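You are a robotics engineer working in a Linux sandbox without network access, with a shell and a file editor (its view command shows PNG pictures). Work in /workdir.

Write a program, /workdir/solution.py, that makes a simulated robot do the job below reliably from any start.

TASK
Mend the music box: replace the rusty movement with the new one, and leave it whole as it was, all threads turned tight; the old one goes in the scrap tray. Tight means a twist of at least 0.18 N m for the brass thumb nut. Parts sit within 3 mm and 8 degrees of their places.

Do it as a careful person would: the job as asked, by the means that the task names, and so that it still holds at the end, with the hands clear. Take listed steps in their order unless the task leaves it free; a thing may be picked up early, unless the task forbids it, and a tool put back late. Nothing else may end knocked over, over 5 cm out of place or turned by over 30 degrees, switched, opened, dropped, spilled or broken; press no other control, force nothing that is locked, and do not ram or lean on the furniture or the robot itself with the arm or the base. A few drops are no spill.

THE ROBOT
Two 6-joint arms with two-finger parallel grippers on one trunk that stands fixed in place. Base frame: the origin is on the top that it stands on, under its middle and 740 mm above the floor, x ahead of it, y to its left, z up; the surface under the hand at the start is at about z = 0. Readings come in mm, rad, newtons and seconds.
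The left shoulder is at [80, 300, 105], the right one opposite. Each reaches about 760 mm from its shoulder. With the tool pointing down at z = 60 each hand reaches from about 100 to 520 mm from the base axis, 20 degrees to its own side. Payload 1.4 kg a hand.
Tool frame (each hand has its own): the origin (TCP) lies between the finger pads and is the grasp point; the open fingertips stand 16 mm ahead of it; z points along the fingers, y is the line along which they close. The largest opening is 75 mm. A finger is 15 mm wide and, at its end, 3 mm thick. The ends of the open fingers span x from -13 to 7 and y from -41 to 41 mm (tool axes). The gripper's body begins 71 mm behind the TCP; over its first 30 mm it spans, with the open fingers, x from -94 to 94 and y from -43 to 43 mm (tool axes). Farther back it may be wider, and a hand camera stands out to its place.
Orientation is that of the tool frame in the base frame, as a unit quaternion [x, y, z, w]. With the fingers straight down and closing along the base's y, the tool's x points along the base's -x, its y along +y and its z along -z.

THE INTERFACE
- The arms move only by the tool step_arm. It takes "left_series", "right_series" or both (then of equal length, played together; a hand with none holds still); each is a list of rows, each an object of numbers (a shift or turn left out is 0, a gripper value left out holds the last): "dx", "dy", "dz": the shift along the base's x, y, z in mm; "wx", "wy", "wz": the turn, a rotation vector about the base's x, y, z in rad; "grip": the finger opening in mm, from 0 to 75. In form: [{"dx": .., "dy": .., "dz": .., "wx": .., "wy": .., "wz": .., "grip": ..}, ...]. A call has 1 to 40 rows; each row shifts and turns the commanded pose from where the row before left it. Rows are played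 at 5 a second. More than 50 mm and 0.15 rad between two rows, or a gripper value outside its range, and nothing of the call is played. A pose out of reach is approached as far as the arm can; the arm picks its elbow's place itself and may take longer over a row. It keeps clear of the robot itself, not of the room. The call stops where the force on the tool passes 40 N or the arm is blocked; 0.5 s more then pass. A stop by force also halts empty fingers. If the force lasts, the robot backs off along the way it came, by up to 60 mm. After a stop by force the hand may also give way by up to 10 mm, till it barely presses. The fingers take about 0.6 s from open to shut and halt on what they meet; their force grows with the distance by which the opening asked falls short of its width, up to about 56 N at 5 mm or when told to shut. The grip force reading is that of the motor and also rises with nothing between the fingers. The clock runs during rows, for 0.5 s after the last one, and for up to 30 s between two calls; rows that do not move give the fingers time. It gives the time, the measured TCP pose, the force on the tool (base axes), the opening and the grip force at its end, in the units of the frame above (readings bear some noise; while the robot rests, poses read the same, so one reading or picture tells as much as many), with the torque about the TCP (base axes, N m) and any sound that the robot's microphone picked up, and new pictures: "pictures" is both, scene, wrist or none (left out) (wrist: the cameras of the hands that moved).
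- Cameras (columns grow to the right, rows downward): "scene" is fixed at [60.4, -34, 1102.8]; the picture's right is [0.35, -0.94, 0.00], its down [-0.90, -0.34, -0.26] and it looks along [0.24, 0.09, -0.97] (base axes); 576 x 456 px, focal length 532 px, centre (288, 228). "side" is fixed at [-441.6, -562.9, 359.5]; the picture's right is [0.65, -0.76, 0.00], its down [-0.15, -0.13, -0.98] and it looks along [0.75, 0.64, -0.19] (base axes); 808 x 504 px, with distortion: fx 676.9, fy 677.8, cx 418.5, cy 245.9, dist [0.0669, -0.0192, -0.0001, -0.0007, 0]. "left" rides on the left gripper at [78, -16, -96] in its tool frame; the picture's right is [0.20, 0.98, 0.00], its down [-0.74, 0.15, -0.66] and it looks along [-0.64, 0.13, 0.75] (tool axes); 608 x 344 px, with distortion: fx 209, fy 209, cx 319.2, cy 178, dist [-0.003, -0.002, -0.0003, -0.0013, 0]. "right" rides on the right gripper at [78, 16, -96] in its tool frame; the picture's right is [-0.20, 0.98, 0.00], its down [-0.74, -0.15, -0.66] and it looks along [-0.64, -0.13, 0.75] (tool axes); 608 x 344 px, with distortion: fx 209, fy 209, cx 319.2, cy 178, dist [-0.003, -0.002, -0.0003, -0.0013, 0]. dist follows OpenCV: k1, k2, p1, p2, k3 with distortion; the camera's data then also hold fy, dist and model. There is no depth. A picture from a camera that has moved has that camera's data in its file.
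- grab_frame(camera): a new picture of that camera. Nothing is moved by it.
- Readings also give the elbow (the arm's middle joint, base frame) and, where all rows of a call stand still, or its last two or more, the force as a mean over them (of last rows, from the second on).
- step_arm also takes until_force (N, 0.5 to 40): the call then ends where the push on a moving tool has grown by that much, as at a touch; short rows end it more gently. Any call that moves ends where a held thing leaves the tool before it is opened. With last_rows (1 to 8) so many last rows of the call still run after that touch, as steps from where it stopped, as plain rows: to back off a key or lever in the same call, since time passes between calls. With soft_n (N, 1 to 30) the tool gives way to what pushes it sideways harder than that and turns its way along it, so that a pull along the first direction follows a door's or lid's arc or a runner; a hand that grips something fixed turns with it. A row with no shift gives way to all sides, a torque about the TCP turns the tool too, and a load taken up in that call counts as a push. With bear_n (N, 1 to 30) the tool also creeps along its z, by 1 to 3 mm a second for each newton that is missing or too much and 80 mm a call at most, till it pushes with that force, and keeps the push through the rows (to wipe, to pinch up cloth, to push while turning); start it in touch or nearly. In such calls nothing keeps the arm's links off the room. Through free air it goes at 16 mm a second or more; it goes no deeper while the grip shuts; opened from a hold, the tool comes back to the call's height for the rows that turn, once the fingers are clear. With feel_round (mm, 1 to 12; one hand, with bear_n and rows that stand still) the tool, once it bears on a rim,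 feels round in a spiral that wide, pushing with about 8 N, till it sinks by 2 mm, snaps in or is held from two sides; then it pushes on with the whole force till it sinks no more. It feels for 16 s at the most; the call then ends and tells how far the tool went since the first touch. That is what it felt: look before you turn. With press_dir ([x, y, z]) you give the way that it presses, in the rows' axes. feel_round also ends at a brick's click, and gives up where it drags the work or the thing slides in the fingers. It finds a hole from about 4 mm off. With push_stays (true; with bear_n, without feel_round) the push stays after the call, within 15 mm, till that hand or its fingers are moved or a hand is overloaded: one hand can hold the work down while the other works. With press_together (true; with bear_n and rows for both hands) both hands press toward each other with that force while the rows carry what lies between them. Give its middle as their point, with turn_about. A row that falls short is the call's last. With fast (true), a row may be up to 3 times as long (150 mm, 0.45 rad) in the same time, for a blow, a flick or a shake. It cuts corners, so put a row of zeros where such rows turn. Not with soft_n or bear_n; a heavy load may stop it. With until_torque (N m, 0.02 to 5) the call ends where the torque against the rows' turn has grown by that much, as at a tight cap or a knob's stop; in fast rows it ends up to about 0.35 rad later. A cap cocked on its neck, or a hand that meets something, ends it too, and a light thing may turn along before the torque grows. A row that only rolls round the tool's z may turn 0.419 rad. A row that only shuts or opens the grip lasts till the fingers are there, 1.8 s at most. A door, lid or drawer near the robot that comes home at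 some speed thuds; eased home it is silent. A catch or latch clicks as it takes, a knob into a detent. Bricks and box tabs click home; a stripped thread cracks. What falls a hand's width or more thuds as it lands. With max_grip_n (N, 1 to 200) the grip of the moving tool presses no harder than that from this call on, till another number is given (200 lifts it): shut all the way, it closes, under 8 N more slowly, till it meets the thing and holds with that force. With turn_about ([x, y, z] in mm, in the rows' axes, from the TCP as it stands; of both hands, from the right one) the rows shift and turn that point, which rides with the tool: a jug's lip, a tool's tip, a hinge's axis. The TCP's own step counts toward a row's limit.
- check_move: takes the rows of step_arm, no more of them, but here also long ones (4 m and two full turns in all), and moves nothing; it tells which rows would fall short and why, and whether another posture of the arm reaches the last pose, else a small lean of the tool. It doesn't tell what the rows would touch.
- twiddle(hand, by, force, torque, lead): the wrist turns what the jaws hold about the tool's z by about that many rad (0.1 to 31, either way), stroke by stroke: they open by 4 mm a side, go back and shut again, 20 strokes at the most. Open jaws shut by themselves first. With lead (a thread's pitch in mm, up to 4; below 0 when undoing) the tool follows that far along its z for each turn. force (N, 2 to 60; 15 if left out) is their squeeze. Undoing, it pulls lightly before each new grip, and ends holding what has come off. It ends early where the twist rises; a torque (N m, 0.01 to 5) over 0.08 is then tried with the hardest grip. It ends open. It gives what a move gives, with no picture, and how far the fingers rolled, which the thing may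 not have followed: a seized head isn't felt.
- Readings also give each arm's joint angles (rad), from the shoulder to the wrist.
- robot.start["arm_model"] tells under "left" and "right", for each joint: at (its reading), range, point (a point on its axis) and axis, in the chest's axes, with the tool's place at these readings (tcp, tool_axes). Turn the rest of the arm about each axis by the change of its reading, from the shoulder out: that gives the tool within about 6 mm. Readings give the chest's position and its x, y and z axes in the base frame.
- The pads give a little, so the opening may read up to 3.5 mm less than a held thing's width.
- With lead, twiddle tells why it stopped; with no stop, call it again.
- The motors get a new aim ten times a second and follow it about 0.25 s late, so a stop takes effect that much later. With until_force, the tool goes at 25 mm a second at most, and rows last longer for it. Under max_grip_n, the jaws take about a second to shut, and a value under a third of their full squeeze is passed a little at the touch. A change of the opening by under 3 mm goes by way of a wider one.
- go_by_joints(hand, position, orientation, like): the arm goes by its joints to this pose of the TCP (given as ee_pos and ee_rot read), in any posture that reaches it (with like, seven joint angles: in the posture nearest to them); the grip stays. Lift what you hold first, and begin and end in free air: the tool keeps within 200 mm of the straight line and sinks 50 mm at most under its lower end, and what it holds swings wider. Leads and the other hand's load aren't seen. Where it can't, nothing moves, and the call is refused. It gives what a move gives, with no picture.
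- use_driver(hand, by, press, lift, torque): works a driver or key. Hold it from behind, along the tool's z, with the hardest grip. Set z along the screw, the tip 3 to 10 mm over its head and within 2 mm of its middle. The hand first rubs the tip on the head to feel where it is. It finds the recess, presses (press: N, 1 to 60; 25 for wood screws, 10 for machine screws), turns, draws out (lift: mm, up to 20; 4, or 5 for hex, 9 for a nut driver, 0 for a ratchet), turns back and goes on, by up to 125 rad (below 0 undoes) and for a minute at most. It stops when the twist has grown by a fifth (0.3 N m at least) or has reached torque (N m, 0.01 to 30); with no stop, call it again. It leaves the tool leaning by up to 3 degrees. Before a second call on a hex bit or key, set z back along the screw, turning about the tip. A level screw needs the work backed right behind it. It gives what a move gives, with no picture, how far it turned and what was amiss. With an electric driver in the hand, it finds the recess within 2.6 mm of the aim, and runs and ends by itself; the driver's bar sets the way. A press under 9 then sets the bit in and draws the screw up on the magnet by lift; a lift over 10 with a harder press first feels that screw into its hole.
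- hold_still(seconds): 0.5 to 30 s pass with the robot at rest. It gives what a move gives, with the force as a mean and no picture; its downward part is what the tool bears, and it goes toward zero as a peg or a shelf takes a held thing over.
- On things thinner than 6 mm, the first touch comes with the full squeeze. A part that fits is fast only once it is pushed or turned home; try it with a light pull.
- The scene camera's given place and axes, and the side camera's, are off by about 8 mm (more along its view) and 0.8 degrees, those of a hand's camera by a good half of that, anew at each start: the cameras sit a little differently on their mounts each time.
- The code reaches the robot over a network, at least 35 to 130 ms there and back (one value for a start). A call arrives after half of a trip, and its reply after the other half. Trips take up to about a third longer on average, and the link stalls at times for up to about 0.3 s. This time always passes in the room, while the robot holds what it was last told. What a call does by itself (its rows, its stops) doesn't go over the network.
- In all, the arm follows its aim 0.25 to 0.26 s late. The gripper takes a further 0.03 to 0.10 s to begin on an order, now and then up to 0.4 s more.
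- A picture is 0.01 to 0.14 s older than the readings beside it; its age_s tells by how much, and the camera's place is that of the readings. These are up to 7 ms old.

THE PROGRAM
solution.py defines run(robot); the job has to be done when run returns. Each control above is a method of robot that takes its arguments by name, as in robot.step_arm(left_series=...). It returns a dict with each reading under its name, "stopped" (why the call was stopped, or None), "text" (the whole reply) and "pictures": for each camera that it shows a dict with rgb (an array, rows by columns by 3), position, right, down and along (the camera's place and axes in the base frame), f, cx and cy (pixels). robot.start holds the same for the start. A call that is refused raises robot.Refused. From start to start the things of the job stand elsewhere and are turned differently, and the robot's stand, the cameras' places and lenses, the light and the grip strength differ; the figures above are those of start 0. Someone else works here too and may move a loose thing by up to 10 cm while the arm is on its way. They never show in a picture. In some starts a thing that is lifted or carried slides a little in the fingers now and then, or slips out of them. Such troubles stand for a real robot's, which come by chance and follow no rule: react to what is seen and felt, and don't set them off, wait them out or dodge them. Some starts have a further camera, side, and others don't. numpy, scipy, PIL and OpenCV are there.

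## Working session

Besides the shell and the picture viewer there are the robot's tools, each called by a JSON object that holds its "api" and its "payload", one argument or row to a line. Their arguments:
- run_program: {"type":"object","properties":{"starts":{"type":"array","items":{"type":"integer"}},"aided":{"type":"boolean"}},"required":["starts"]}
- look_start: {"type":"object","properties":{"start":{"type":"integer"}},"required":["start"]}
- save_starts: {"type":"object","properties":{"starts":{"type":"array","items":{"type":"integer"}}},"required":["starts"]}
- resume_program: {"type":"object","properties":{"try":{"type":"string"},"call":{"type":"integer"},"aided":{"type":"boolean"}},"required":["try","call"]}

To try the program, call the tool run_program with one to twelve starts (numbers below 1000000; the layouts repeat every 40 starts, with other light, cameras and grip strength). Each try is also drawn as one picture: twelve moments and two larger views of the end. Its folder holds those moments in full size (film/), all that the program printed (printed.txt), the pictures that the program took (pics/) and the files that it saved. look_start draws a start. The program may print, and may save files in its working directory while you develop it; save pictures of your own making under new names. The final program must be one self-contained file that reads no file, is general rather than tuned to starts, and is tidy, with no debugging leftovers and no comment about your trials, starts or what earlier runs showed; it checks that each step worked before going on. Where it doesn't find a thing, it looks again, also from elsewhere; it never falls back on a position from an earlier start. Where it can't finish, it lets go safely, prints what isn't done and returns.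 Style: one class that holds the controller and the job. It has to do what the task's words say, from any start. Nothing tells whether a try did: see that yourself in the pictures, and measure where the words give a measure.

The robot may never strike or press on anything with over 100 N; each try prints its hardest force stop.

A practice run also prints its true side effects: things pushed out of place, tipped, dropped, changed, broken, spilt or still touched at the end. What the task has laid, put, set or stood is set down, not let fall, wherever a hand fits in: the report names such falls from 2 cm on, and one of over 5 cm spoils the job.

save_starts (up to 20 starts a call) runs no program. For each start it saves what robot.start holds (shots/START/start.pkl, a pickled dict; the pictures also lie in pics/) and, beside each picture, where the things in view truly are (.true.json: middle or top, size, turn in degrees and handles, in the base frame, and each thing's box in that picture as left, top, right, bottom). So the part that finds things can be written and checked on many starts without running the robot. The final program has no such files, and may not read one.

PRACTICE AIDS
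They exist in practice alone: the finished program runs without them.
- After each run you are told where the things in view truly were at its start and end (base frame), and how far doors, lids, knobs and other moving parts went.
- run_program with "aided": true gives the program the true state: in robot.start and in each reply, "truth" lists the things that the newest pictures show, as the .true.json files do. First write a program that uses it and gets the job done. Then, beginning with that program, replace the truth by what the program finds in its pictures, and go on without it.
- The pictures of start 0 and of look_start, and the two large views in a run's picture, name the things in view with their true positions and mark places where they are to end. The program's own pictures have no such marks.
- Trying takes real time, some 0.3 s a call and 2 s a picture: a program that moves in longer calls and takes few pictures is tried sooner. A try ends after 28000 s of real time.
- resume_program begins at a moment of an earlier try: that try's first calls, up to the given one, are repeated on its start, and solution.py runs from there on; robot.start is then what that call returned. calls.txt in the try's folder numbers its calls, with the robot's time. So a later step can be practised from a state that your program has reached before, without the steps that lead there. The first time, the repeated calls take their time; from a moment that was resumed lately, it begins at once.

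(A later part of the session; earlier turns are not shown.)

```bash
cd /workdir; cat src/a_geo* src/b_see*
```

```text
import functools

import cv2
import numpy as np
from scipy.spatial.transform import Rotation

# ---------------------------------------------------------------- poses

UP = np.array([0.0, 0.0, 1.0])
TOPPLED = 0.9


def turn(vector):
    return cv2.Rodrigues(np.asarray(vector, float))[0]


def turn_of(matrix):
    return Rotation.from_matrix(matrix[:3, :3]).as_rotvec()


def pose(place=(0, 0, 0), axes=None):
    out = np.eye(4)
    out[:3, 3] = place
    if axes is not None:
        out[:3, :3] = axes
    return out


def upright(place, yaw=0.0):
    return pose(place, turn(UP * yaw))


def pointing(place, yaw, lean=0.0):
    """A tool pose with the fingers down and the camera looking along the yaw; lean tips the fingers that way."""
    return pose(place, turn(UP * yaw) @ turn([0, np.pi - lean, 0]))


def lean_of(tool):
    return np.arctan2(-tool[2, 0], -tool[2, 2])


def raised(frame, by):
    return pose(UP * by) @ frame


def nudge(steps):
    """The poses for steps, each a shift and a rotation vector."""
    steps = np.array(steps, float)
    out = np.tile(np.eye(4), steps.shape[:-1] + (1, 1))
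    out[..., :3, 3], out[..., :3, :3] = steps[..., :3], Rotation.from_rotvec(steps[..., 3:]).as_matrix()
    return out


def step_of(move):
    return np.r_[move[:3, 3], turn_of(move)]


def inv(frame):
    return pose(-frame[:3, :3].T @ frame[:3, 3], frame[:3, :3].T)


def carried(frame):
    """Maps a small step of a parent to the step of what rides on it at this pose."""
    back = inv(frame)
    return np.block([[back[:3, :3], np.cross(back[:3, 3], back[:3, :3].T).T], [np.zeros((3, 3)), back[:3, :3]]])


def spread_of(sizes, frame=np.eye(4)):
    """The covariance for what rides at this pose on a parent that is unsure by these sizes."""
    return carried(frame) @ np.diag(np.square(sizes)) @ carried(frame).T


def apply(frame, points):
    return np.asarray(points, float) @ np.swapaxes(frame[..., :3, :3], -1, -2) + (
        frame[:, None, :3, 3] if frame.ndim == 3 else frame[:3, 3])


def unit(vectors):
    return vectors / (np.linalg.norm(vectors, axis=-1, keepdims=True) + 1e-9)


def wrap(angle):
    return (angle + np.pi) % (2 * np.pi) - np.pi


def heading(frame):
    return np.arctan2(frame[1, 0], frame[0, 0])


def tilt(frame):
    return np.arccos(np.clip(frame[2, 2], -1, 1))


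def toward(yaw):
    return np.array([np.cos(yaw), np.sin(yaw), 0.0])


def grid(*axes):
    return np.stack(np.meshgrid(*axes, indexing="ij"), -1).reshape(-1, len(axes)).astype(float)


# ---------------------------------------------------------------- shapes

PAINTS = dict(table=(118, 120, 126), board=(185, 160, 118), fence=(45, 88, 64), case=(72, 34, 30),
              cover=(230, 212, 168), brass=(195, 155, 52), pink=(195, 130, 148), finger=(34, 34, 34),
              tray=(190, 55, 50), mat=(120, 160, 195), dark=(55, 55, 60), screw=(215, 215, 215),
              rust=(105, 58, 38), rail=(165, 152, 110), paper=(205, 195, 175), metal=(150, 150, 150),
              plate=(150, 150, 150), mask=(0, 0, 0))
PLAIN = ("fence", "case", "finger", "dark", "pink", "rail", "tray", "paper", "mat", "rust", "plate")
OTHER_LIGHT = dict(PAINTS, pink=(120, 78, 92), **dict.fromkeys(("brass", "metal", "plate", "screw", "cover"), (250, 250, 245)))
PAINT = {name: index for index, name in enumerate(PAINTS)}
BARE = (PAINT["metal"], PAINT["plate"])


def tint(rgb):
    """Log brightness and two log colour ratios, so that a colour cast drops out of differences."""
    mix = np.array([[0.2, 1, 0.5], [0.2, -1, 0.5], [0.2, 0, -1]], np.float32)
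    return np.log(np.asarray(rgb, np.float32) + 20) @ mix


TINTS = tint([list(PAINTS.values()), list(OTHER_LIGHT.values())])


def block(x0, x1, y0, y1, z0, z1, paint):
    ring = [(x0, y0), (x1, y0), (x1, y1), (x0, y1)]
    return np.array([(x, y, z0) for x, y in ring], float), np.array([(x, y, z1) for x, y in ring], float), paint


def turned(r0, r1, z0, z1, paint, x=0.0, y=0.0, sides=24):
    angles = np.arange(sides) * 2 * np.pi / sides
    ring = np.c_[np.cos(angles), np.sin(angles), np.zeros(sides)] * (1 + 3.3 / sides ** 2)
    return ring * r0 + (x, y, z0), ring * r1 + (x, y, z1), paint


def moved(frame, solid):
    return apply(frame, solid[0]), apply(frame, solid[1]), solid[2]


def shape(solids, rings=()):
    """Faces and edges of a union of convex solids, each given as two rings of corners and a paint.
    Further rings, each a radius and a height, are lines that show in the top of the last solid."""
    normals, offsets, first, paints, patches, ends, sides, sharp = [], [], [], [], [], [], [], []
    for lower, upper, paint in solids:
        n, base = len(lower), len(paints)
        after = np.roll(np.arange(n), -1)
        normal = unit(np.vstack([np.cross(upper[after] - lower, upper - lower[after]),
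                                 np.cross(lower[1] - lower[0], lower[2] - lower[1]),
                                 np.cross(upper[1] - upper[0], upper[2] - upper[1])]))
        centres = np.vstack([(lower + upper + lower[after] + upper[after]) / 4, lower[0], upper[0]])
        normal *= np.sign(((centres - (lower + upper).mean(0) / 2) * normal).sum(1))[:, None]
        first.append(base)
        normals.append(normal)
        offsets.append((normal * centres).sum(1))
        paints += [PAINT[paint]] * (n + 2)
        walls = base + np.arange(n)
        own = list(walls if n == 4 else [base] * n) + [base + n, base + n + 1]
        patches += [1000 + PAINT[paint]] * (n + 2) if paint in PLAIN else own
        ends += [np.stack([lower, lower[after]], 1), np.stack([upper, upper[after]], 1),
                 np.stack([lower[after], upper[after]], 1)]
        sides += [np.c_[walls, [base + n] * n], np.c_[walls, [base + n + 1] * n], np.c_[walls, walls[after]]]
        sharp += [True] * (2 * n) + [n == 4] * n
    solid_edges = len(sharp)
    for size, height in rings:
        ring = turned(size, size, height, height, "")[0]
        ends.append(np.stack([ring, np.roll(ring, -1, 0)], 1))
        sides.append(np.full((len(ring), 2), len(paints) - 1))
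        sharp += [True] * len(ring)
    corners = [np.vstack(solid[:2]) for solid in solids]
    return dict(normals=np.vstack(normals), offsets=np.concatenate(offsets), first=np.array(first),
                paints=np.array(paints), patches=np.array(patches), ends=np.vstack(ends), sides=np.vstack(sides),
                sharp=np.array(sharp), drawn=np.arange(len(sharp)) >= solid_edges,
                corners=corners, low=np.vstack(corners).min(0), high=np.vstack(corners).max(0))


def cast(things, rays):
    """Depth, paint and patch of what rays from the camera meet first; things are (shape, pose in the camera)."""
    depth = np.full(len(rays), np.inf)
    paint = np.full(len(rays), PAINT["table"])
    patch = np.full(len(rays), -1)
    for number, (body, frame) in enumerate(things):
        eye, local = inv(frame)[:3, 3], rays @ frame[:3, :3] + 1e-12
        bounds = (np.array([body["low"], body["high"]])[:, None] - eye) / local
        tried = np.flatnonzero(bounds.min(0).max(1) < bounds.max(0).min(1))
        slope = (local[tried] @ body["normals"].T).astype(np.float32) + 1e-12
        reach = (body["offsets"] - body["normals"] @ eye).astype(np.float32) / slope
        enter = np.where(slope < 0, reach, -np.inf)
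        near = np.maximum.reduceat(enter, body["first"], axis=1)
        far = np.minimum.reduceat(np.where(slope > 0, reach, np.inf), body["first"], axis=1)
        near = np.where((near < far) & (near > 0), near, np.inf).min(1)
        first = near < depth[tried]
        hit, face = tried[first], (enter[first] == near[first, None]).argmax(1)
        depth[hit], paint[hit], patch[hit] = near[first], body["paints"][face], body["patches"][face] + 10000 * number
    return depth, paint, patch


def gap(points, things):
    """About the least distance from points to things, which are (shape, pose); 50 at most."""
    least, points = 50.0, points.reshape(-1, 3)
    for body, frame in things:
        local = apply(inv(frame), points)
        local = local[((local > body["low"] - max(least, 0)) & (local < body["high"] + max(least, 0))).all(1)]
        if len(local):
            outside = local @ body["normals"].T - body["offsets"]
            least = min(least, np.maximum.reduceat(outside, body["first"], axis=1).min())
    return least


def grounded(points, frame):
    """This pose, lowered or raised until a thing of these points touches the table."""
    return raised(frame, -apply(frame, points)[:, 2].min())


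def relief(things, centre, size=300):
    """A function that gives the height of these things at points near a centre."""
    back, cells = inv(pose(centre + UP * 5e4, np.diag([1.0, -1, -1]))), grid(*2 * [np.arange(-size, size, 2)])
    depth = cast([(body, back @ frame) for body, frame in things], np.c_[cells * (1, -1) / 5e4, np.ones(len(cells))])[0]
    heights = cv2.dilate(np.maximum(5e4 - depth, 0).reshape(size, size), np.ones((2, 2)))

    def height(points):
        index = np.clip((points[..., :2] - centre[:2] + size + 2) / 2, 0, size - 1).astype(int)
        return heights[index[..., 0], index[..., 1]]

    return height


def let_fall(points, frames, height):
    """Where a thing of these points comes to rest below each of these alike poses, in groups that are alike again."""
    middle, own = points.mean(0), turn(UP * heading(frames[0]))
    places, axes, each = apply(frames, [middle]), frames[:, :3, :3], np.arange(len(frames))
    if height(apply(frames, points)).max() > 0:
        for sizes in np.outer([0.35, 0.35, 0.17, 0.08, 0.04], [0, -1, 1]) if tilt(frames[0]) < TOPPLED else [[0]]:
            tips = nudge(grid([0], [0], [0], sizes, sizes, [0]))[:, None, :3, :3]
            tried = own @ tips @ own.T @ axes
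            offsets = (points - middle) @ np.swapaxes(tried, -1, -2)
            level = (height(places + offsets) - offsets[..., 2]).max(-1)
            axes, places[:, 0, 2] = tried[level.argmin(0), each], level.min(0)
    frames = frames.copy()
    frames[:, :3, :3], frames[:, :3, 3] = axes, places[:, 0] - axes @ middle
    groups = np.unique(np.round(np.c_[axes[:, 2] * 3, places[:, 0, 2] / 15]), axis=0, return_inverse=True)[1].ravel()
    return [frames[groups == group] for group in range(groups.max() + 1)]


# ---------------------------------------------------------------- finding shapes in pictures

def view_of(picture):
    """A picture made ready for measuring: free of distortion, with its camera's pose as read."""
    lens = np.array([[picture["f"], 0, picture["cx"]], [0, picture.get("fy", picture["f"]), picture["cy"]], [0, 0, 1]])
    rgb = np.asarray(picture["rgb"], np.float32)
    if "dist" in picture:
        maps = cv2.initUndistortRectifyMap(lens, np.asarray(picture["dist"]), None, lens, rgb.shape[1::-1], cv2.CV_32F)
        rgb = np.clip(cv2.remap(rgb, *maps, cv2.INTER_CUBIC, borderMode=cv2.BORDER_REPLICATE), 0, 255)
    rgb = cv2.GaussianBlur(rgb, (0, 0), 0.6)
    axes = Rotation.from_matrix(np.array([picture["right"], picture["down"], picture["along"]]).T).as_matrix()
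    return dict(rgb=rgb, tint=tint(rgb), focal=np.diag(lens)[:2], centre=lens[:2, 2], blurred={},
                frame=pose(picture["position"], axes))


def pixels(view, points):
    return points[..., :2] / np.maximum(points[..., 2:], 1.0) * view["focal"] + view["centre"]


def rays(view, uv):
    flat = (np.asarray(uv, float) - view["centre"]) / view["focal"]
    return np.concatenate([flat, np.ones_like(flat[..., :1])], -1)


def inside(view, uv, rim=4):
    return ((uv > rim) & (uv < np.array(view["rgb"].shape[1::-1]) - 1 - rim)).all(-1)


def sample(image, uv):
    return cv2.remap(image, uv.astype(np.float32), None, cv2.INTER_LINEAR, borderMode=cv2.BORDER_REPLICATE)


def uncovered(view, things):
    """A mask of the pixels that none of these things takes up."""
    mask = np.ones(view["rgb"].shape[:2], np.float32)
    for body, frame in things:
        for corners in body["corners"]:
            seen = apply(frame, corners)
            if seen[:, 2].min() > 1:
                cv2.fillConvexPoly(mask, cv2.convexHull(np.clip(pixels(view, seen), -9e3, 9e3).astype(np.int32)), 0)
    return cv2.erode(mask, np.ones((5, 5)), borderValue=0)


def unexpected(view, things):
    """For each pixel, from 0 to 1: how far its colour is from that of these things, where they should show."""
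    high, wide = view["rgb"].shape[:2]
    paints = cast(things, rays(view, grid(np.arange(0.5, wide, 2), np.arange(0.5, high, 2))))[1].reshape(-1, (high + 1) // 2).T
    paints, odd = cv2.resize(paints, (wide, high), interpolation=cv2.INTER_NEAREST), np.ones((high, wide), np.float32)
    tints = view["tint"] - view["ground"]

    def near(region):
        return cv2.dilate(region.astype(np.uint8), np.ones((5, 5))) > 0

    for paint in np.unique(paints):
        shown = tints[paints == paint]
        like = np.argsort(np.linalg.norm(shown - TINTS[0, paint] + TINTS[0, PAINT["table"]], axis=1))[:len(shown) // 2 + 1]
        apart = np.linalg.norm((tints - np.median(shown[like], axis=0)) * (0.5, 1, 1), axis=-1)
        odd = np.where(near(paints == paint), np.minimum(odd, (apart / 0.25) ** 2), odd)
    odd = cv2.dilate(cv2.medianBlur(odd.astype(np.float32), 5), np.ones((3, 3)))
    return np.where(near(paints != PAINT["table"]), odd, 1)


def contrast(one, other):
    """The change of colour from one paint to another, in plain light and in glare or shade; bare metal may show any."""
    change = TINTS[:, other] - TINTS[:, one]
    change[0, np.isin(one, BARE) | np.isin(other, BARE)] = 0
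    return change


def outline(view, body, frame, others=(), spacing=3.0, clear=2.0, rim=4):
    """Points on the edges of a shape that should show cleanly, with the change of colour expected across each."""
    eye = inv(frame)[:3, 3]
    facing = (body["normals"] @ eye > body["offsets"])[body["sides"]]
    edges = np.flatnonzero((facing[:, 0] != facing[:, 1]) | (facing.all(1) & body["sharp"]))
    span = pixels(view, apply(frame, body["ends"][edges]))
    lengths = np.minimum(np.linalg.norm(span[:, 1] - span[:, 0], axis=1) / spacing, 120)
    reached = np.r_[0, np.cumsum(lengths)]
    at = np.arange(0.5, reached[-1])
    index = np.searchsorted(reached, at) - 1
    ends = body["ends"][edges[index]]
    along = ends[:, 1] - ends[:, 0]
    points = ends[:, 0] + along * ((at - reached[index]) / lengths[index])[:, None]
    seen = apply(frame, points)
    uv = pixels(view, seen)
    normal = unit(pixels(view, apply(frame, points + unit(along) * 0.1)) - uv)[:, ::-1] * (1, -1)
    things, drawn = [(body, frame)] + list(others), body["drawn"][edges[index]]
    keep = np.flatnonzero(inside(view, uv, rim) & (seen[:, 2] > 20))
    keep = keep[cast(things, rays(view, uv[keep]))[0] > seen[keep, 2] - 0.5 - 8 * drawn[keep]]
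    beside = uv[keep, None] + normal[keep, None] * np.array([-clear, -0.2, 0.2, clear])[:, None]
    _, paint, patch = (a.reshape(-1, 4) for a in cast(things, rays(view, beside.reshape(-1, 2))))
    clean = (patch[:, 0] == patch[:, 1]) & (patch[:, 2] == patch[:, 3]) & (patch[:, 1] != patch[:, 2])
    clean = (clean | drawn[keep]) & (paint != PAINT["mask"]).all(1)
    keep = keep[clean]
    return dict(points=points[keep], normal=normal[keep], change=contrast(paint[clean, 1], paint[clean, 2]))


def filled(view, body, frame, spacing, others=()):
    """An outline for searching, with points over the shape's faces and how their colour differs from the table's."""
    marks = outline(view, body, frame, others, spacing, 1.0, -200)
    span = np.clip(pixels(view, apply(frame, np.vstack(body["corners"]))), -200, 900)
    lines = rays(view, grid(*[np.linspace(low, high, 12)[1:-1] for low, high in zip(span.min(0), span.max(0))]))
    depth, paint, _ = cast([(body, frame)], lines)
    hit = np.isfinite(depth)
    return dict(marks, area=apply(inv(frame), lines[hit] * depth[hit, None]), colour=contrast([PAINT["table"]], paint[hit]))


def utmost(change):
    """The mean likeness that a perfect match can be counted on to reach."""
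    return np.where(np.linalg.norm(change[0], axis=-1) > 0.05, 1.0, 0.6).mean()


def likeness(steps, change):
    """From 0 to 1: how well colour steps (.., points, 3) agree with the expected ones; none expected suits any."""
    size = np.linalg.norm(change, axis=-1)
    total = np.einsum("...i,...i", steps, steps)
    best = 0.5 * np.tanh(np.sqrt(total) / 0.2) * (size[0] <= 0.05)
    for way, length in zip(unit(change), size):
        along = np.einsum("...i,...i", steps, way)
        signed = (along - 0.4 * np.sqrt(np.maximum(total - along ** 2, 0))) / (0.1 + 0.3 * length)
        best = np.maximum(best, np.tanh(signed) * (length > 0.05))
    return best


def scores(view, marks, frames, blur):
    """The mean likeness of an outline, and of the faces within if it is filled, at each of many poses."""
    if blur not in view["blurred"]:
        view["blurred"][blur] = cv2.GaussianBlur(view["tint"], (0, 0), blur)
    image, uv = view["blurred"][blur], pixels(view, apply(frames, marks["points"]))
    reach = marks["normal"] * (blur + 0.5)
    edges = likeness(sample(image, uv + reach) - sample(image, uv - reach), marks["change"])
    if "area" not in marks:
        return (edges * inside(view, uv, 2)).mean(1)
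    within = pixels(view, apply(frames, marks["area"]))
    faces = likeness(sample(image, within) - view["ground"], marks["colour"])
    return np.sqrt((edges * sample(view["mask"], uv)).mean(1) * (faces * sample(view["mask"], within)).mean(1)
                   / (utmost(marks["change"]) * utmost(marks["colour"])))


def align(view, marks, frame, cov, tries=1500):
    """The pose within this covariance at which an outline suits the picture best, and its score."""
    chance, root, best = np.random.default_rng(0), np.linalg.cholesky(cov + 1e-10 * np.eye(6)), frame[None]
    spread = pixels(view, apply(frame @ nudge(root.T), marks["points"])) - pixels(view, apply(frame, marks["points"]))
    for scale in (1.4, 0.45, 0.15):
        blur = int(np.clip(np.sqrt((spread ** 2).sum((0, 2)).mean()) * scale / 4, 1, 3))
        frames = np.resize(best, (tries, 4, 4)) @ nudge(chance.standard_normal((tries, 6)) @ root.T * scale)
        score = scores(view, marks, frames, blur)
        best = frames[np.argsort(-score)[:20]]
    return best[0], score.max()


def ready(view, camera, centre, things, barred, bearers):
    """A view for a search near a centre among things, which are (shape, pose in the camera). The barred ones are left
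    out of it, and the bearers, on which the thing may lie, count as far as their colour is unexpected."""
    around = pixels(view, apply(inv(camera), centre + grid(*2 * [np.arange(-300, 301, 20)], [0])))[None]
    view = dict(view, camera=camera, others=things, pixel=max(np.linalg.norm(camera[:3, 3] - centre), 150) / view["focal"][0],
                ground=np.median(sample(view["tint"], around)[sample(uncovered(view, things), around) > 0.5], axis=0))
    return dict(view, mask=uncovered(view, barred) * (0.2 + 0.8 * unexpected(view, bearers) if bearers else 1))


def grain(view, body):
    """The blur, the step on the table and the spacing of outline points for a search for this shape."""
    size = np.linalg.norm((body["high"] - body["low"])[:2]) / view["pixel"]
    blur = int(np.clip(size / 20, 1, 4))
    return blur, (0.5 + blur) * view["pixel"], max(size / 14, 2)


def hunt(view, body, stands, centre, reach, fall=None):
    """The likeliest poses of a thing near a centre, roughly. It is on the table in one of these stands, or as fall lets it down."""
    back, found, (blur, step, spacing) = inv(view["camera"]), [], grain(view, body)
    counts = np.ceil(np.array(reach) / (30 * view["pixel"]))
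    shifts = nudge(grid(*[np.arange(-half, half, step) for half in reach / counts], *4 * [[0]]))
    for x, y in grid(*[np.arange(1 - n, n, 2) / n for n in counts]) * reach:
        place = pose(centre + np.array([x, y, 0]))
        if inside(view, pixels(view, (back @ place)[:3, 3]), -30):
            for stand in stands:
                for frames in fall(place @ shifts @ stand) if fall else [place @ shifts @ stand]:
                    typical = frames[np.linalg.norm(frames - frames.mean(0), axis=(1, 2)).argmin()]
                    marks = filled(view, body, back @ typical, spacing, view["others"][2:] if fall else ())
                    if min(len(marks["points"]), len(marks["area"])) > 7:
                        score = scores(view, marks, back @ frames, blur)
                        found.append((score.max(), frames[score.argmax()]))
    return [frame for _, frame in sorted(found, key=lambda entry: -entry[0])[:24]]


def polish(view, body, frame, spin, free):
    """A rough pose at its best, with its score and its edges' merit. It may spin by so much, and rise and tip if it is free."""
    seen, (_, step, spacing) = inv(view["camera"]) @ frame, grain(view, body)
    marks, tip = filled(view, body, seen, spacing / 2, view["others"]), 4 / np.linalg.norm((body["high"] - body["low"])[:2])
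    if min(len(marks["points"]), len(marks["area"])) < 8:
        return frame, np.zeros(2)
    cov = spread_of([step, step, 2 * free, tip * free, tip * free, spin], pose(axes=frame[:3, :3]))
    seen, score = align(view, marks, seen, cov, 200 + 400 * free)
    fit = refine(view, body, view["others"], seen, cov / 4, seen) if score > 0.2 else None
    return view["camera"] @ seen, np.array([score, fit[3] if fit else 0.0])


def find_edges(view, marks, frame, reach):
    """For each point of an outline: where its edge lies in the picture, and how sure that is."""
    uv = pixels(view, apply(frame, marks["points"]))
    normal = marks["normal"]
    offsets = np.arange(-reach - 1.5, reach + 1.6, 0.5)
    line = uv[None] + offsets[:, None, None] * normal
    aside = normal[:, ::-1] * (1, -1)
    rgb = (sample(view["rgb"], line - aside) + sample(view["rgb"], line) + sample(view["rgb"], line + aside)) / 3
    tints = tint(rgb)
    like = likeness(tints[6:] - tints[:-6], marks["change"])
    slope = np.linalg.norm(rgb[2:] - rgb[:-2], axis=-1)
    before, middle, after = slope[1:-3], slope[2:-2], slope[3:-1]
    peak = (middle >= before) & (middle > after)
    merit = peak * like * np.sqrt(middle) * np.exp(-0.7 * (offsets[3:-3, None] / reach) ** 2)
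    best = merit.argmax(0), np.arange(len(uv))
    fine = 0.25 * (before[best] - after[best]) / np.minimum(before[best] - 2 * middle[best] + after[best], -1e-6)
    weight = peak[best] * like[best] * np.tanh(middle[best] / 12)
    return uv + (offsets[3:-3][best[0]] + np.clip(fine, -0.5, 0.5))[:, None] * normal, weight


def evidence(view, marks, frame, edges, reach):
    """What found edges tell of a small step of the shape: its information, its pull, and the fit's merit,
    which is low unless edges bear it out both along the shape and across it."""
    seen = apply(frame, marks["points"])
    miss = ((edges[0] - pixels(view, seen)) * marks["normal"]).sum(1)
    pull = marks["normal"] * view["focal"] / seen[:, 2:]
    pull = np.c_[pull, -(pull * seen[:, :2]).sum(1) / seen[:, 2]] @ frame[:3, :3]
    rows = np.c_[pull, np.cross(marks["points"], pull)]
    weight = edges[1] / (1 + (miss / (0.25 * reach + 0.3)) ** 2) ** 2
    information = rows.T @ (rows * weight[:, None])
    doubt = np.linalg.inv(np.eye(6) + information @ np.diag([0.15] * 3 + [0.002] * 3) ** 2)
    shares = unit(pull[:, :2]) ** 2
    merit = min(weight.mean(), 2 * ((weight @ shares + 2 * weight.mean()) / (shares.sum(0) + 2)).min())
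    return doubt @ information, doubt @ rows.T @ (weight * miss), float(merit / utmost(marks["change"]))


def refine(view, body, others, guess, cov, frame, reaches=(3, 2)):
    """Fits a shape's edges from a rough pose, given a guess and its covariance: the pose and its evidence, or None."""
    for reach in reaches:
        marks = outline(view, body, frame, others)
        if len(marks["points"]) < 8:
            return None
        edges = find_edges(view, marks, frame, reach)
        for _ in range(3):
            information, pull, merit = evidence(view, marks, frame, edges, reach)
            measured, off = frame, step_of(inv(guess) @ frame)
            frame = guess @ nudge(cov @ np.linalg.solve(np.eye(6) + information @ cov, pull + information @ off))
    return measured, information, pull, merit
```

```bash
cd /workdir; cat src/c_model.py
```

```text
# ---------------------------------------------------------------- the arms

JOINTS = [0, 1, 3, 4, 5, 6]
HANDS = dict(left=1, right=-1)
TIP = 15.5
FINGER = [(TIP, 6.0, -5.8, 0.0, 2.75), (-11.6, 6.1, -30.2, 0.8, 7.5), (-48.0, 6.3, -62.0, 3.0, 22.4)]


def arm_of(start, hand):
    model, chest = start["arm_model"][hand], np.array(start["chest position"])
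    return dict(home=np.array(model["at"])[JOINTS], range=np.array(model["range"])[JOINTS], side=HANDS[hand],
                points=np.array(model["point"])[JOINTS] + chest, axes=unit(np.array(model["axis"])[JOINTS]),
                foot=(model["point"][0] + chest) * (1, 1, 0),
                tool=pose(model["tcp"] + chest, Rotation.from_matrix(np.array(model["tool_axes"]).T).as_matrix()))


def forward(arm, joints):
    """The tool's pose at these joint angles, its change with each of them, and where the joints are."""
    frame, axes, points = np.eye(4), np.zeros((6, 3)), np.zeros((6, 3))
    for n, (axis, point) in enumerate(zip(arm["axes"], arm["points"])):
        axes[n], points[n] = frame[:3, :3] @ axis, apply(frame, point)
        swing = turn(axis * (joints[n] - arm["home"][n]))
        frame = frame @ pose(point - swing @ point, swing)
    frame = frame @ arm["tool"]
    return frame, np.vstack([np.cross(axes, frame[:3, 3] - points).T, axes.T]), points


def bearing(arm, place):
    return np.arctan2(place[1] - arm["foot"][1], place[0] - arm["foot"][0])


def radius(arm, place):
    return np.hypot(place[0] - arm["foot"][0], place[1] - arm["foot"][1])


def inmost(arm, tool):
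    """How near a hand comes to an arm's foot, with its fingers or, if it leans, with its wrist."""
    return min(radius(arm, place) for place in apply(tool, [(0, 0, 0), (0, 0, -200)]))


def joints_for(arm, goal, joints=None):
    """Joint angles, elbow up, that put the tool at a pose; None where the arm is too short."""
    if joints is None:
        out = bearing(arm, goal[:3, 3] - 44 * goal[:3, 0])
        joints = np.array([-arm["side"] * out, 0.2, 1.8, 1.14, 1.57, arm["side"] * wrap(heading(goal) + np.pi - out)])
    scale = np.array([1, 1, 1, 200, 200, 200])
    for _ in range(15):
        frame, change, _ = forward(arm, joints)
        miss = np.r_[goal[:3, 3] - frame[:3, 3], turn_of(goal @ inv(frame))] * scale
        if np.abs(miss).max() < 0.01:
            return joints
        change = change * scale[:, None]
        step = np.linalg.solve(change.T @ change + np.eye(6), change.T @ miss)
        joints = joints + step * min(1, 0.5 / np.abs(step).max())
    return None


def rows_between(a, b, size=1):
    step = np.r_[b[:3, 3] - a[:3, 3], turn_of(b @ inv(a))]
    n = int(max(np.linalg.norm(step[:3]) / 45, np.linalg.norm(step[3:]) / 0.14) / size) + 1
    return [dict(zip(("dx", "dy", "dz", "wx", "wy", "wz"), (step / n).tolist())) for _ in range(n)]


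def finger_solids(opening, paint):
    solids = []
    for side in (-1, 1):
        rings = [np.array([(back, side * (opening / 2 + inner), z), (front, side * (opening / 2 + inner), z),
                           (front, side * (opening / 2 + outer), z), (back, side * (opening / 2 + outer), z)])
                 for z, front, back, inner, outer in FINGER]
        solids += [(a, b, paint) for a, b in zip(rings, rings[1:])]
    return solids + [block(-110, 10, -opening / 2 - 30, opening / 2 + 30, -75, -46, "mask")]


def hand_points(opening):
    """Points over the underside of the hand, its camera and the wrist, in the tool's frame."""
    depths, _, backs, _, outers = np.array(FINGER)[::-1].T
    points = []
    for z in np.linspace(TIP, -28, 7):
        back = np.interp(z, depths, backs) if z > -27 else -110
        for x in np.linspace(6, back, int((6 - back) / 9) + 2):
            points += [(x, side * (opening / 2 + y), z) for side in (-1, 1) for y in (0, np.interp(z, depths, outers))]
    points += [(-44 + 85 * np.cos(a), 85 * np.sin(a), z) for a in np.arange(0, 6.2, 0.4) for z in (-105, -200, -270)]
    wide = max(opening / 2 + 25, 45)
    return np.vstack([points, grid(np.linspace(-100, 10, 9), np.linspace(-wide, wide, 9), [-52]),
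                      grid(np.linspace(20, 98, 6), np.linspace(-34, 34, 5), [-80])])


def rod(a, b, width):
    along = unit(b - a)
    axes = Rotation.align_vectors([along], [UP])[0].as_matrix()
    return moved(pose(a, axes), turned(width, width, -width / 2, np.linalg.norm(b - a) + width / 2, "mask", sides=8))


# ---------------------------------------------------------------- the things

def movement_solids(plate, steel, brass, screw):
    drum = moved(pose((0, 13.3, 9.6), turn([0, np.pi / 2, 0])), turned(6.1, 6.1, 2.4, 24.5, brass, sides=16))
    return ([block(-26, 26, -22, 22, 0, 2.7, plate), turned(12, 12, 2.7, 16.8, brass, -12.5),
             turned(5.9, 5.9, 16.8, 41.4, brass, -12.5, sides=16), turned(3, 3, 41.4, 73, steel, -12.5, sides=12), drum,
             block(2.2, 24.8, -20.2, -7.6, 2.7, 8.7, steel), block(3.3, 23.6, -7.6, 6.7, 2.7, 8.9, steel),
             block(-20.8, -3.4, 14, 21, 2.7, 12.4, "dark")]
            + [turned(2.3, 2.3, 8.7, 12, screw, x, -14.2, 12) for x in (7.5, 19.6)])


def case_solids():
    solids = [block(-38.8, 38.8, -84.8, 84.8, 0, 7, "case"), block(-32, 32, -79.5, 79.5, 7, 8, "case")]
    for s in (-1, 1):
        solids += [block(27 * s, 32 * s, -79.5, 79.5, 8, 40, "case"), block(-27, 27, 58 * s, 79.5 * s, 8, 40, "case"),
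                   turned(2.4, 2.4, 40, 58, "screw", 0, 67 * s, 10),
                   (block(23 * s, 27.2 * s, -43, 18, 8, 0, "")[0], block(26.5 * s, 27.2 * s, -43, 18, 0, 15.5, "")[1], "rail"),
                   (block(-27, 27, 27.3 * s - 12.5, 30.6 * s - 12.5, 8, 0, "")[0],
                    block(-27, 27, 30 * s - 12.5, 30.6 * s - 12.5, 0, 15.5, "")[1], "rail")]
    return solids


NUT = shape([turned(7, 7, 0, 4.7, "brass", sides=12), turned(12.8, 12.8, 4.7, 13.7, "brass"),
             turned(2.8, 2.8, -0.03, 13.73, "dark", sides=10)])
SHAPES = {
    "board": shape([block(-60, 60, -115, 115, 0, 14, "board")]
                   + [turned(3.6, 3.6, 14, 15.5, "screw", x, y, 12) for x in (-48, 48) for y in (-103, 103)]
                   + [block(40 * s, 51.8 * s, -70, 70, 14, 22.5, "fence") for s in (-1, 1)]
                   + [block(-29.7, 29.7, 86 * s, 100 * s, 14, 22.5, "fence") for s in (-1, 1)]),
    "case": shape(case_solids()),
    "rusty movement": shape(movement_solids("rust", "rust", "rust", "rust")),
    "new movement": shape(movement_solids("plate", "metal", "brass", "screw")),
    "cover": shape([block(-29.2, 29.2, -79.3, 79.3, 0, 8, "cover")]
                   + [turned(size, size, 4, 8.03, "dark", 0, y, 12) for size, y in ((3.2, -67), (6.9, 0), (3.2, 67))]),
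    "left nut": NUT,
    "right nut": NUT,
    "dish": shape([turned(26.6, 26.6, 1.2, 11.3, "metal", sides=32)], [(22.3, 6.5), (12, 12), (4, 12)]),
    "cone": shape([turned(12.1, 12.1, 0, 9.5, "pink"), turned(12.1, 3.1, 9.5, 54.3, "pink")]),
    "tray": shape([block(-65, 65, -55, 55, 0, 4, "tray")] + [block(62 * s, 65 * s, -55, 55, 4, 22, "tray") for s in (-1, 1)]
                  + [block(-62, 62, 52 * s, 55 * s, 4, 22, "tray") for s in (-1, 1)]),
    "mat": shape([block(-50, 50, -45, 45, 0, 5, "mat")]),
    "leaflet": shape([(block(-96.5, 96.5, -210, 210, 0, 0, "")[0], block(54, 56.5, -210, 210, 0, 265, "")[1], "paper")]),
}
CLOSED_BOX = shape([block(-60, 60, -115, 115, 0, 14, "board"), block(-38.8, 38.8, -84.8, 84.8, 14, 21, "case"),
                    block(-32, 32, -79.5, 79.5, 21, 54, "case"), block(-29.2, 29.2, -79.3, 79.3, 54, 62, "cover")]
                   + [block(40 * s, 51.8 * s, -70, 70, 14, 22.5, "fence") for s in (-1, 1)]
                   + [block(-29.7, 29.7, 86 * s, 100 * s, 14, 22.5, "fence") for s in (-1, 1)])
TABLE = shape([block(-900, 900, -900, 900, -90, -15, "mask")])
FIXTURES = shape([turned(52, 52, 0, 30, "mask"), turned(30, 30, 30, 130, "mask")])

# How a part is held: the grasp point on it, the opening to come with, the squeeze, and the width that then reads.
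GRIPS = {"cone": ((0, 0, 19.5), 46, 20, 23.1), "dish": ((0, 0, 20.5), 72, 25, 52.6), "nut": ((0, 0, 19.5), 40, 30, 24.7),
         "cover": ((0, 0, 20.3), 75, 30, 57.5), "movement": ((-12.5, 0, 40), 34, 35, 11.1)}
LYING = {"cone": [(1.77, 0)], "nut": [(np.pi / 2, 0), (np.pi, 0)], "movement": [(1.7, n * np.pi / 2) for n in range(4)]}
ROUND, FLAT, TAPERED = ("cone", "dish", "nut"), ("dish", "cover"), ("cone", "movement")
LEANS = (-0.5, 0.78)
PADS, TIPS = pose(UP * 11), pose(UP * TIP)

# Where a part belongs: what it sits on, its pose there, its play, and the heights at which it has to find its way in.
CASE = pose((0, 0, 14))
POCKET = upright((0, -12.5, 8), -np.pi / 2)
SEATS = {"rusty movement": ("case", POCKET, 0.7, (32, 7.5)),
         "new movement": ("case", POCKET, 0.7, (32, 7.5)),
         "cover": ("case", pose((0, 0, 40)), 0.5, (42, 19)),
         "left nut": ("case", pose((0, 67, 48)), 0.2, (11,)),
         "right nut": ("case", pose((0, -67, 48)), 0.2, (11,)),
         "dish": ("spindle", pose((-12.5, 0, 41.5)), 0.5, (32.5,)),
         "cone": ("spindle", pose((-12.5, 0, 53.5)), 0.3, (20.5,))}
PITCH, TURNS, THREAD, TIGHT, BACK = 0.8, 6.0, 5.0, 0.3, 0.7
PROBES = [(0, 0, 0)] * 2 + [tuple(toward(angle) * 2.2) for angle in np.arange(6) * np.pi / 3]
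RELAY = 6.0
MIDDLE = (260, 0, 0)

# What the fixed cameras look for: its shape, the middle and half widths of the area, and the yaws to try.
SURVEY = {"board": (CLOSED_BOX, (270, 0, 0), (220, 380), np.arange(-1.56, 1.57, 0.13)),
          "tray": (SHAPES["tray"], (280, 0, 0), (280, 420), np.arange(-1.6, 1.5, 0.2)),
          "mat": (SHAPES["mat"], (250, 0, 0), (280, 420), np.arange(-1.6, 1.5, 0.2)),
          "leaflet": (SHAPES["leaflet"], (550, 0, 0), (220, 380), np.arange(-0.6, 0.61, 0.06)),
          "new movement": (SHAPES["new movement"], (240, 0, 0), (265, 420), np.arange(16) * np.pi / 8)}

# The estimate has six numbers for each of these: joint errors, joint play, and the poses of cameras and things.
NAMES = [hand + part for hand in HANDS for part in ("", " play", " camera")] + ["scene camera", "side camera", *SHAPES]
SLOT = {name: slice(6 * n, 6 * n + 6) for n, name in enumerate(NAMES)}
SIZE = 6 * len(NAMES)
PLAY = 0.003
SEEN = 0.22


def kind(name):
    return name.split()[-1]


def overlean(grasp):
    """By how much a grasp leans more than the hand can when it is down at the table."""
    return lean_of(grasp) - np.clip(lean_of(grasp), *LEANS)


def least(name):
    """The merit from which a loose thing counts as seen; the cover fits in part even when it is shifted lengthwise."""
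    return SEEN * (2 if name == "cover" else 1)


def leeway(name):
    """How far a part may seem off its seat: sideways, upward, and in tilt."""
    return (2.5, 2.2, 0.022) if name == "cover" else (2.5, 4.0, 0.08)


def points_on(body):
    ends = body["ends"]
    points = np.vstack([ends[:, 0] + (ends[:, 1] - ends[:, 0]) * share for share in np.arange(0, 1, 0.05)])
    return points[np.unique(np.round(points / 7), axis=0, return_index=True)[1]]


def stands(name, yaw, toppled):
    """The ways in which a thing may rest on the table, the first of them upright at this yaw."""
    around = yaw + np.arange(16) * np.pi / 8
    yaws = [yaw] if kind(name) in ROUND else around if kind(name) == "movement" else yaw + np.arange(-1.5, 1.6, 0.12)
    return [upright((0, 0, 0), each) for each in yaws] + [
        grounded(POINTS[name], pose(axes=Rotation.from_euler("ZYZ", (each, tip, spin)).as_matrix()))
        for tip, spin in LYING.get(kind(name), []) * toppled for each in (around if tip < 3 else [yaw])]


POINTS = {name: points_on(body) for name, body in SHAPES.items()}
```

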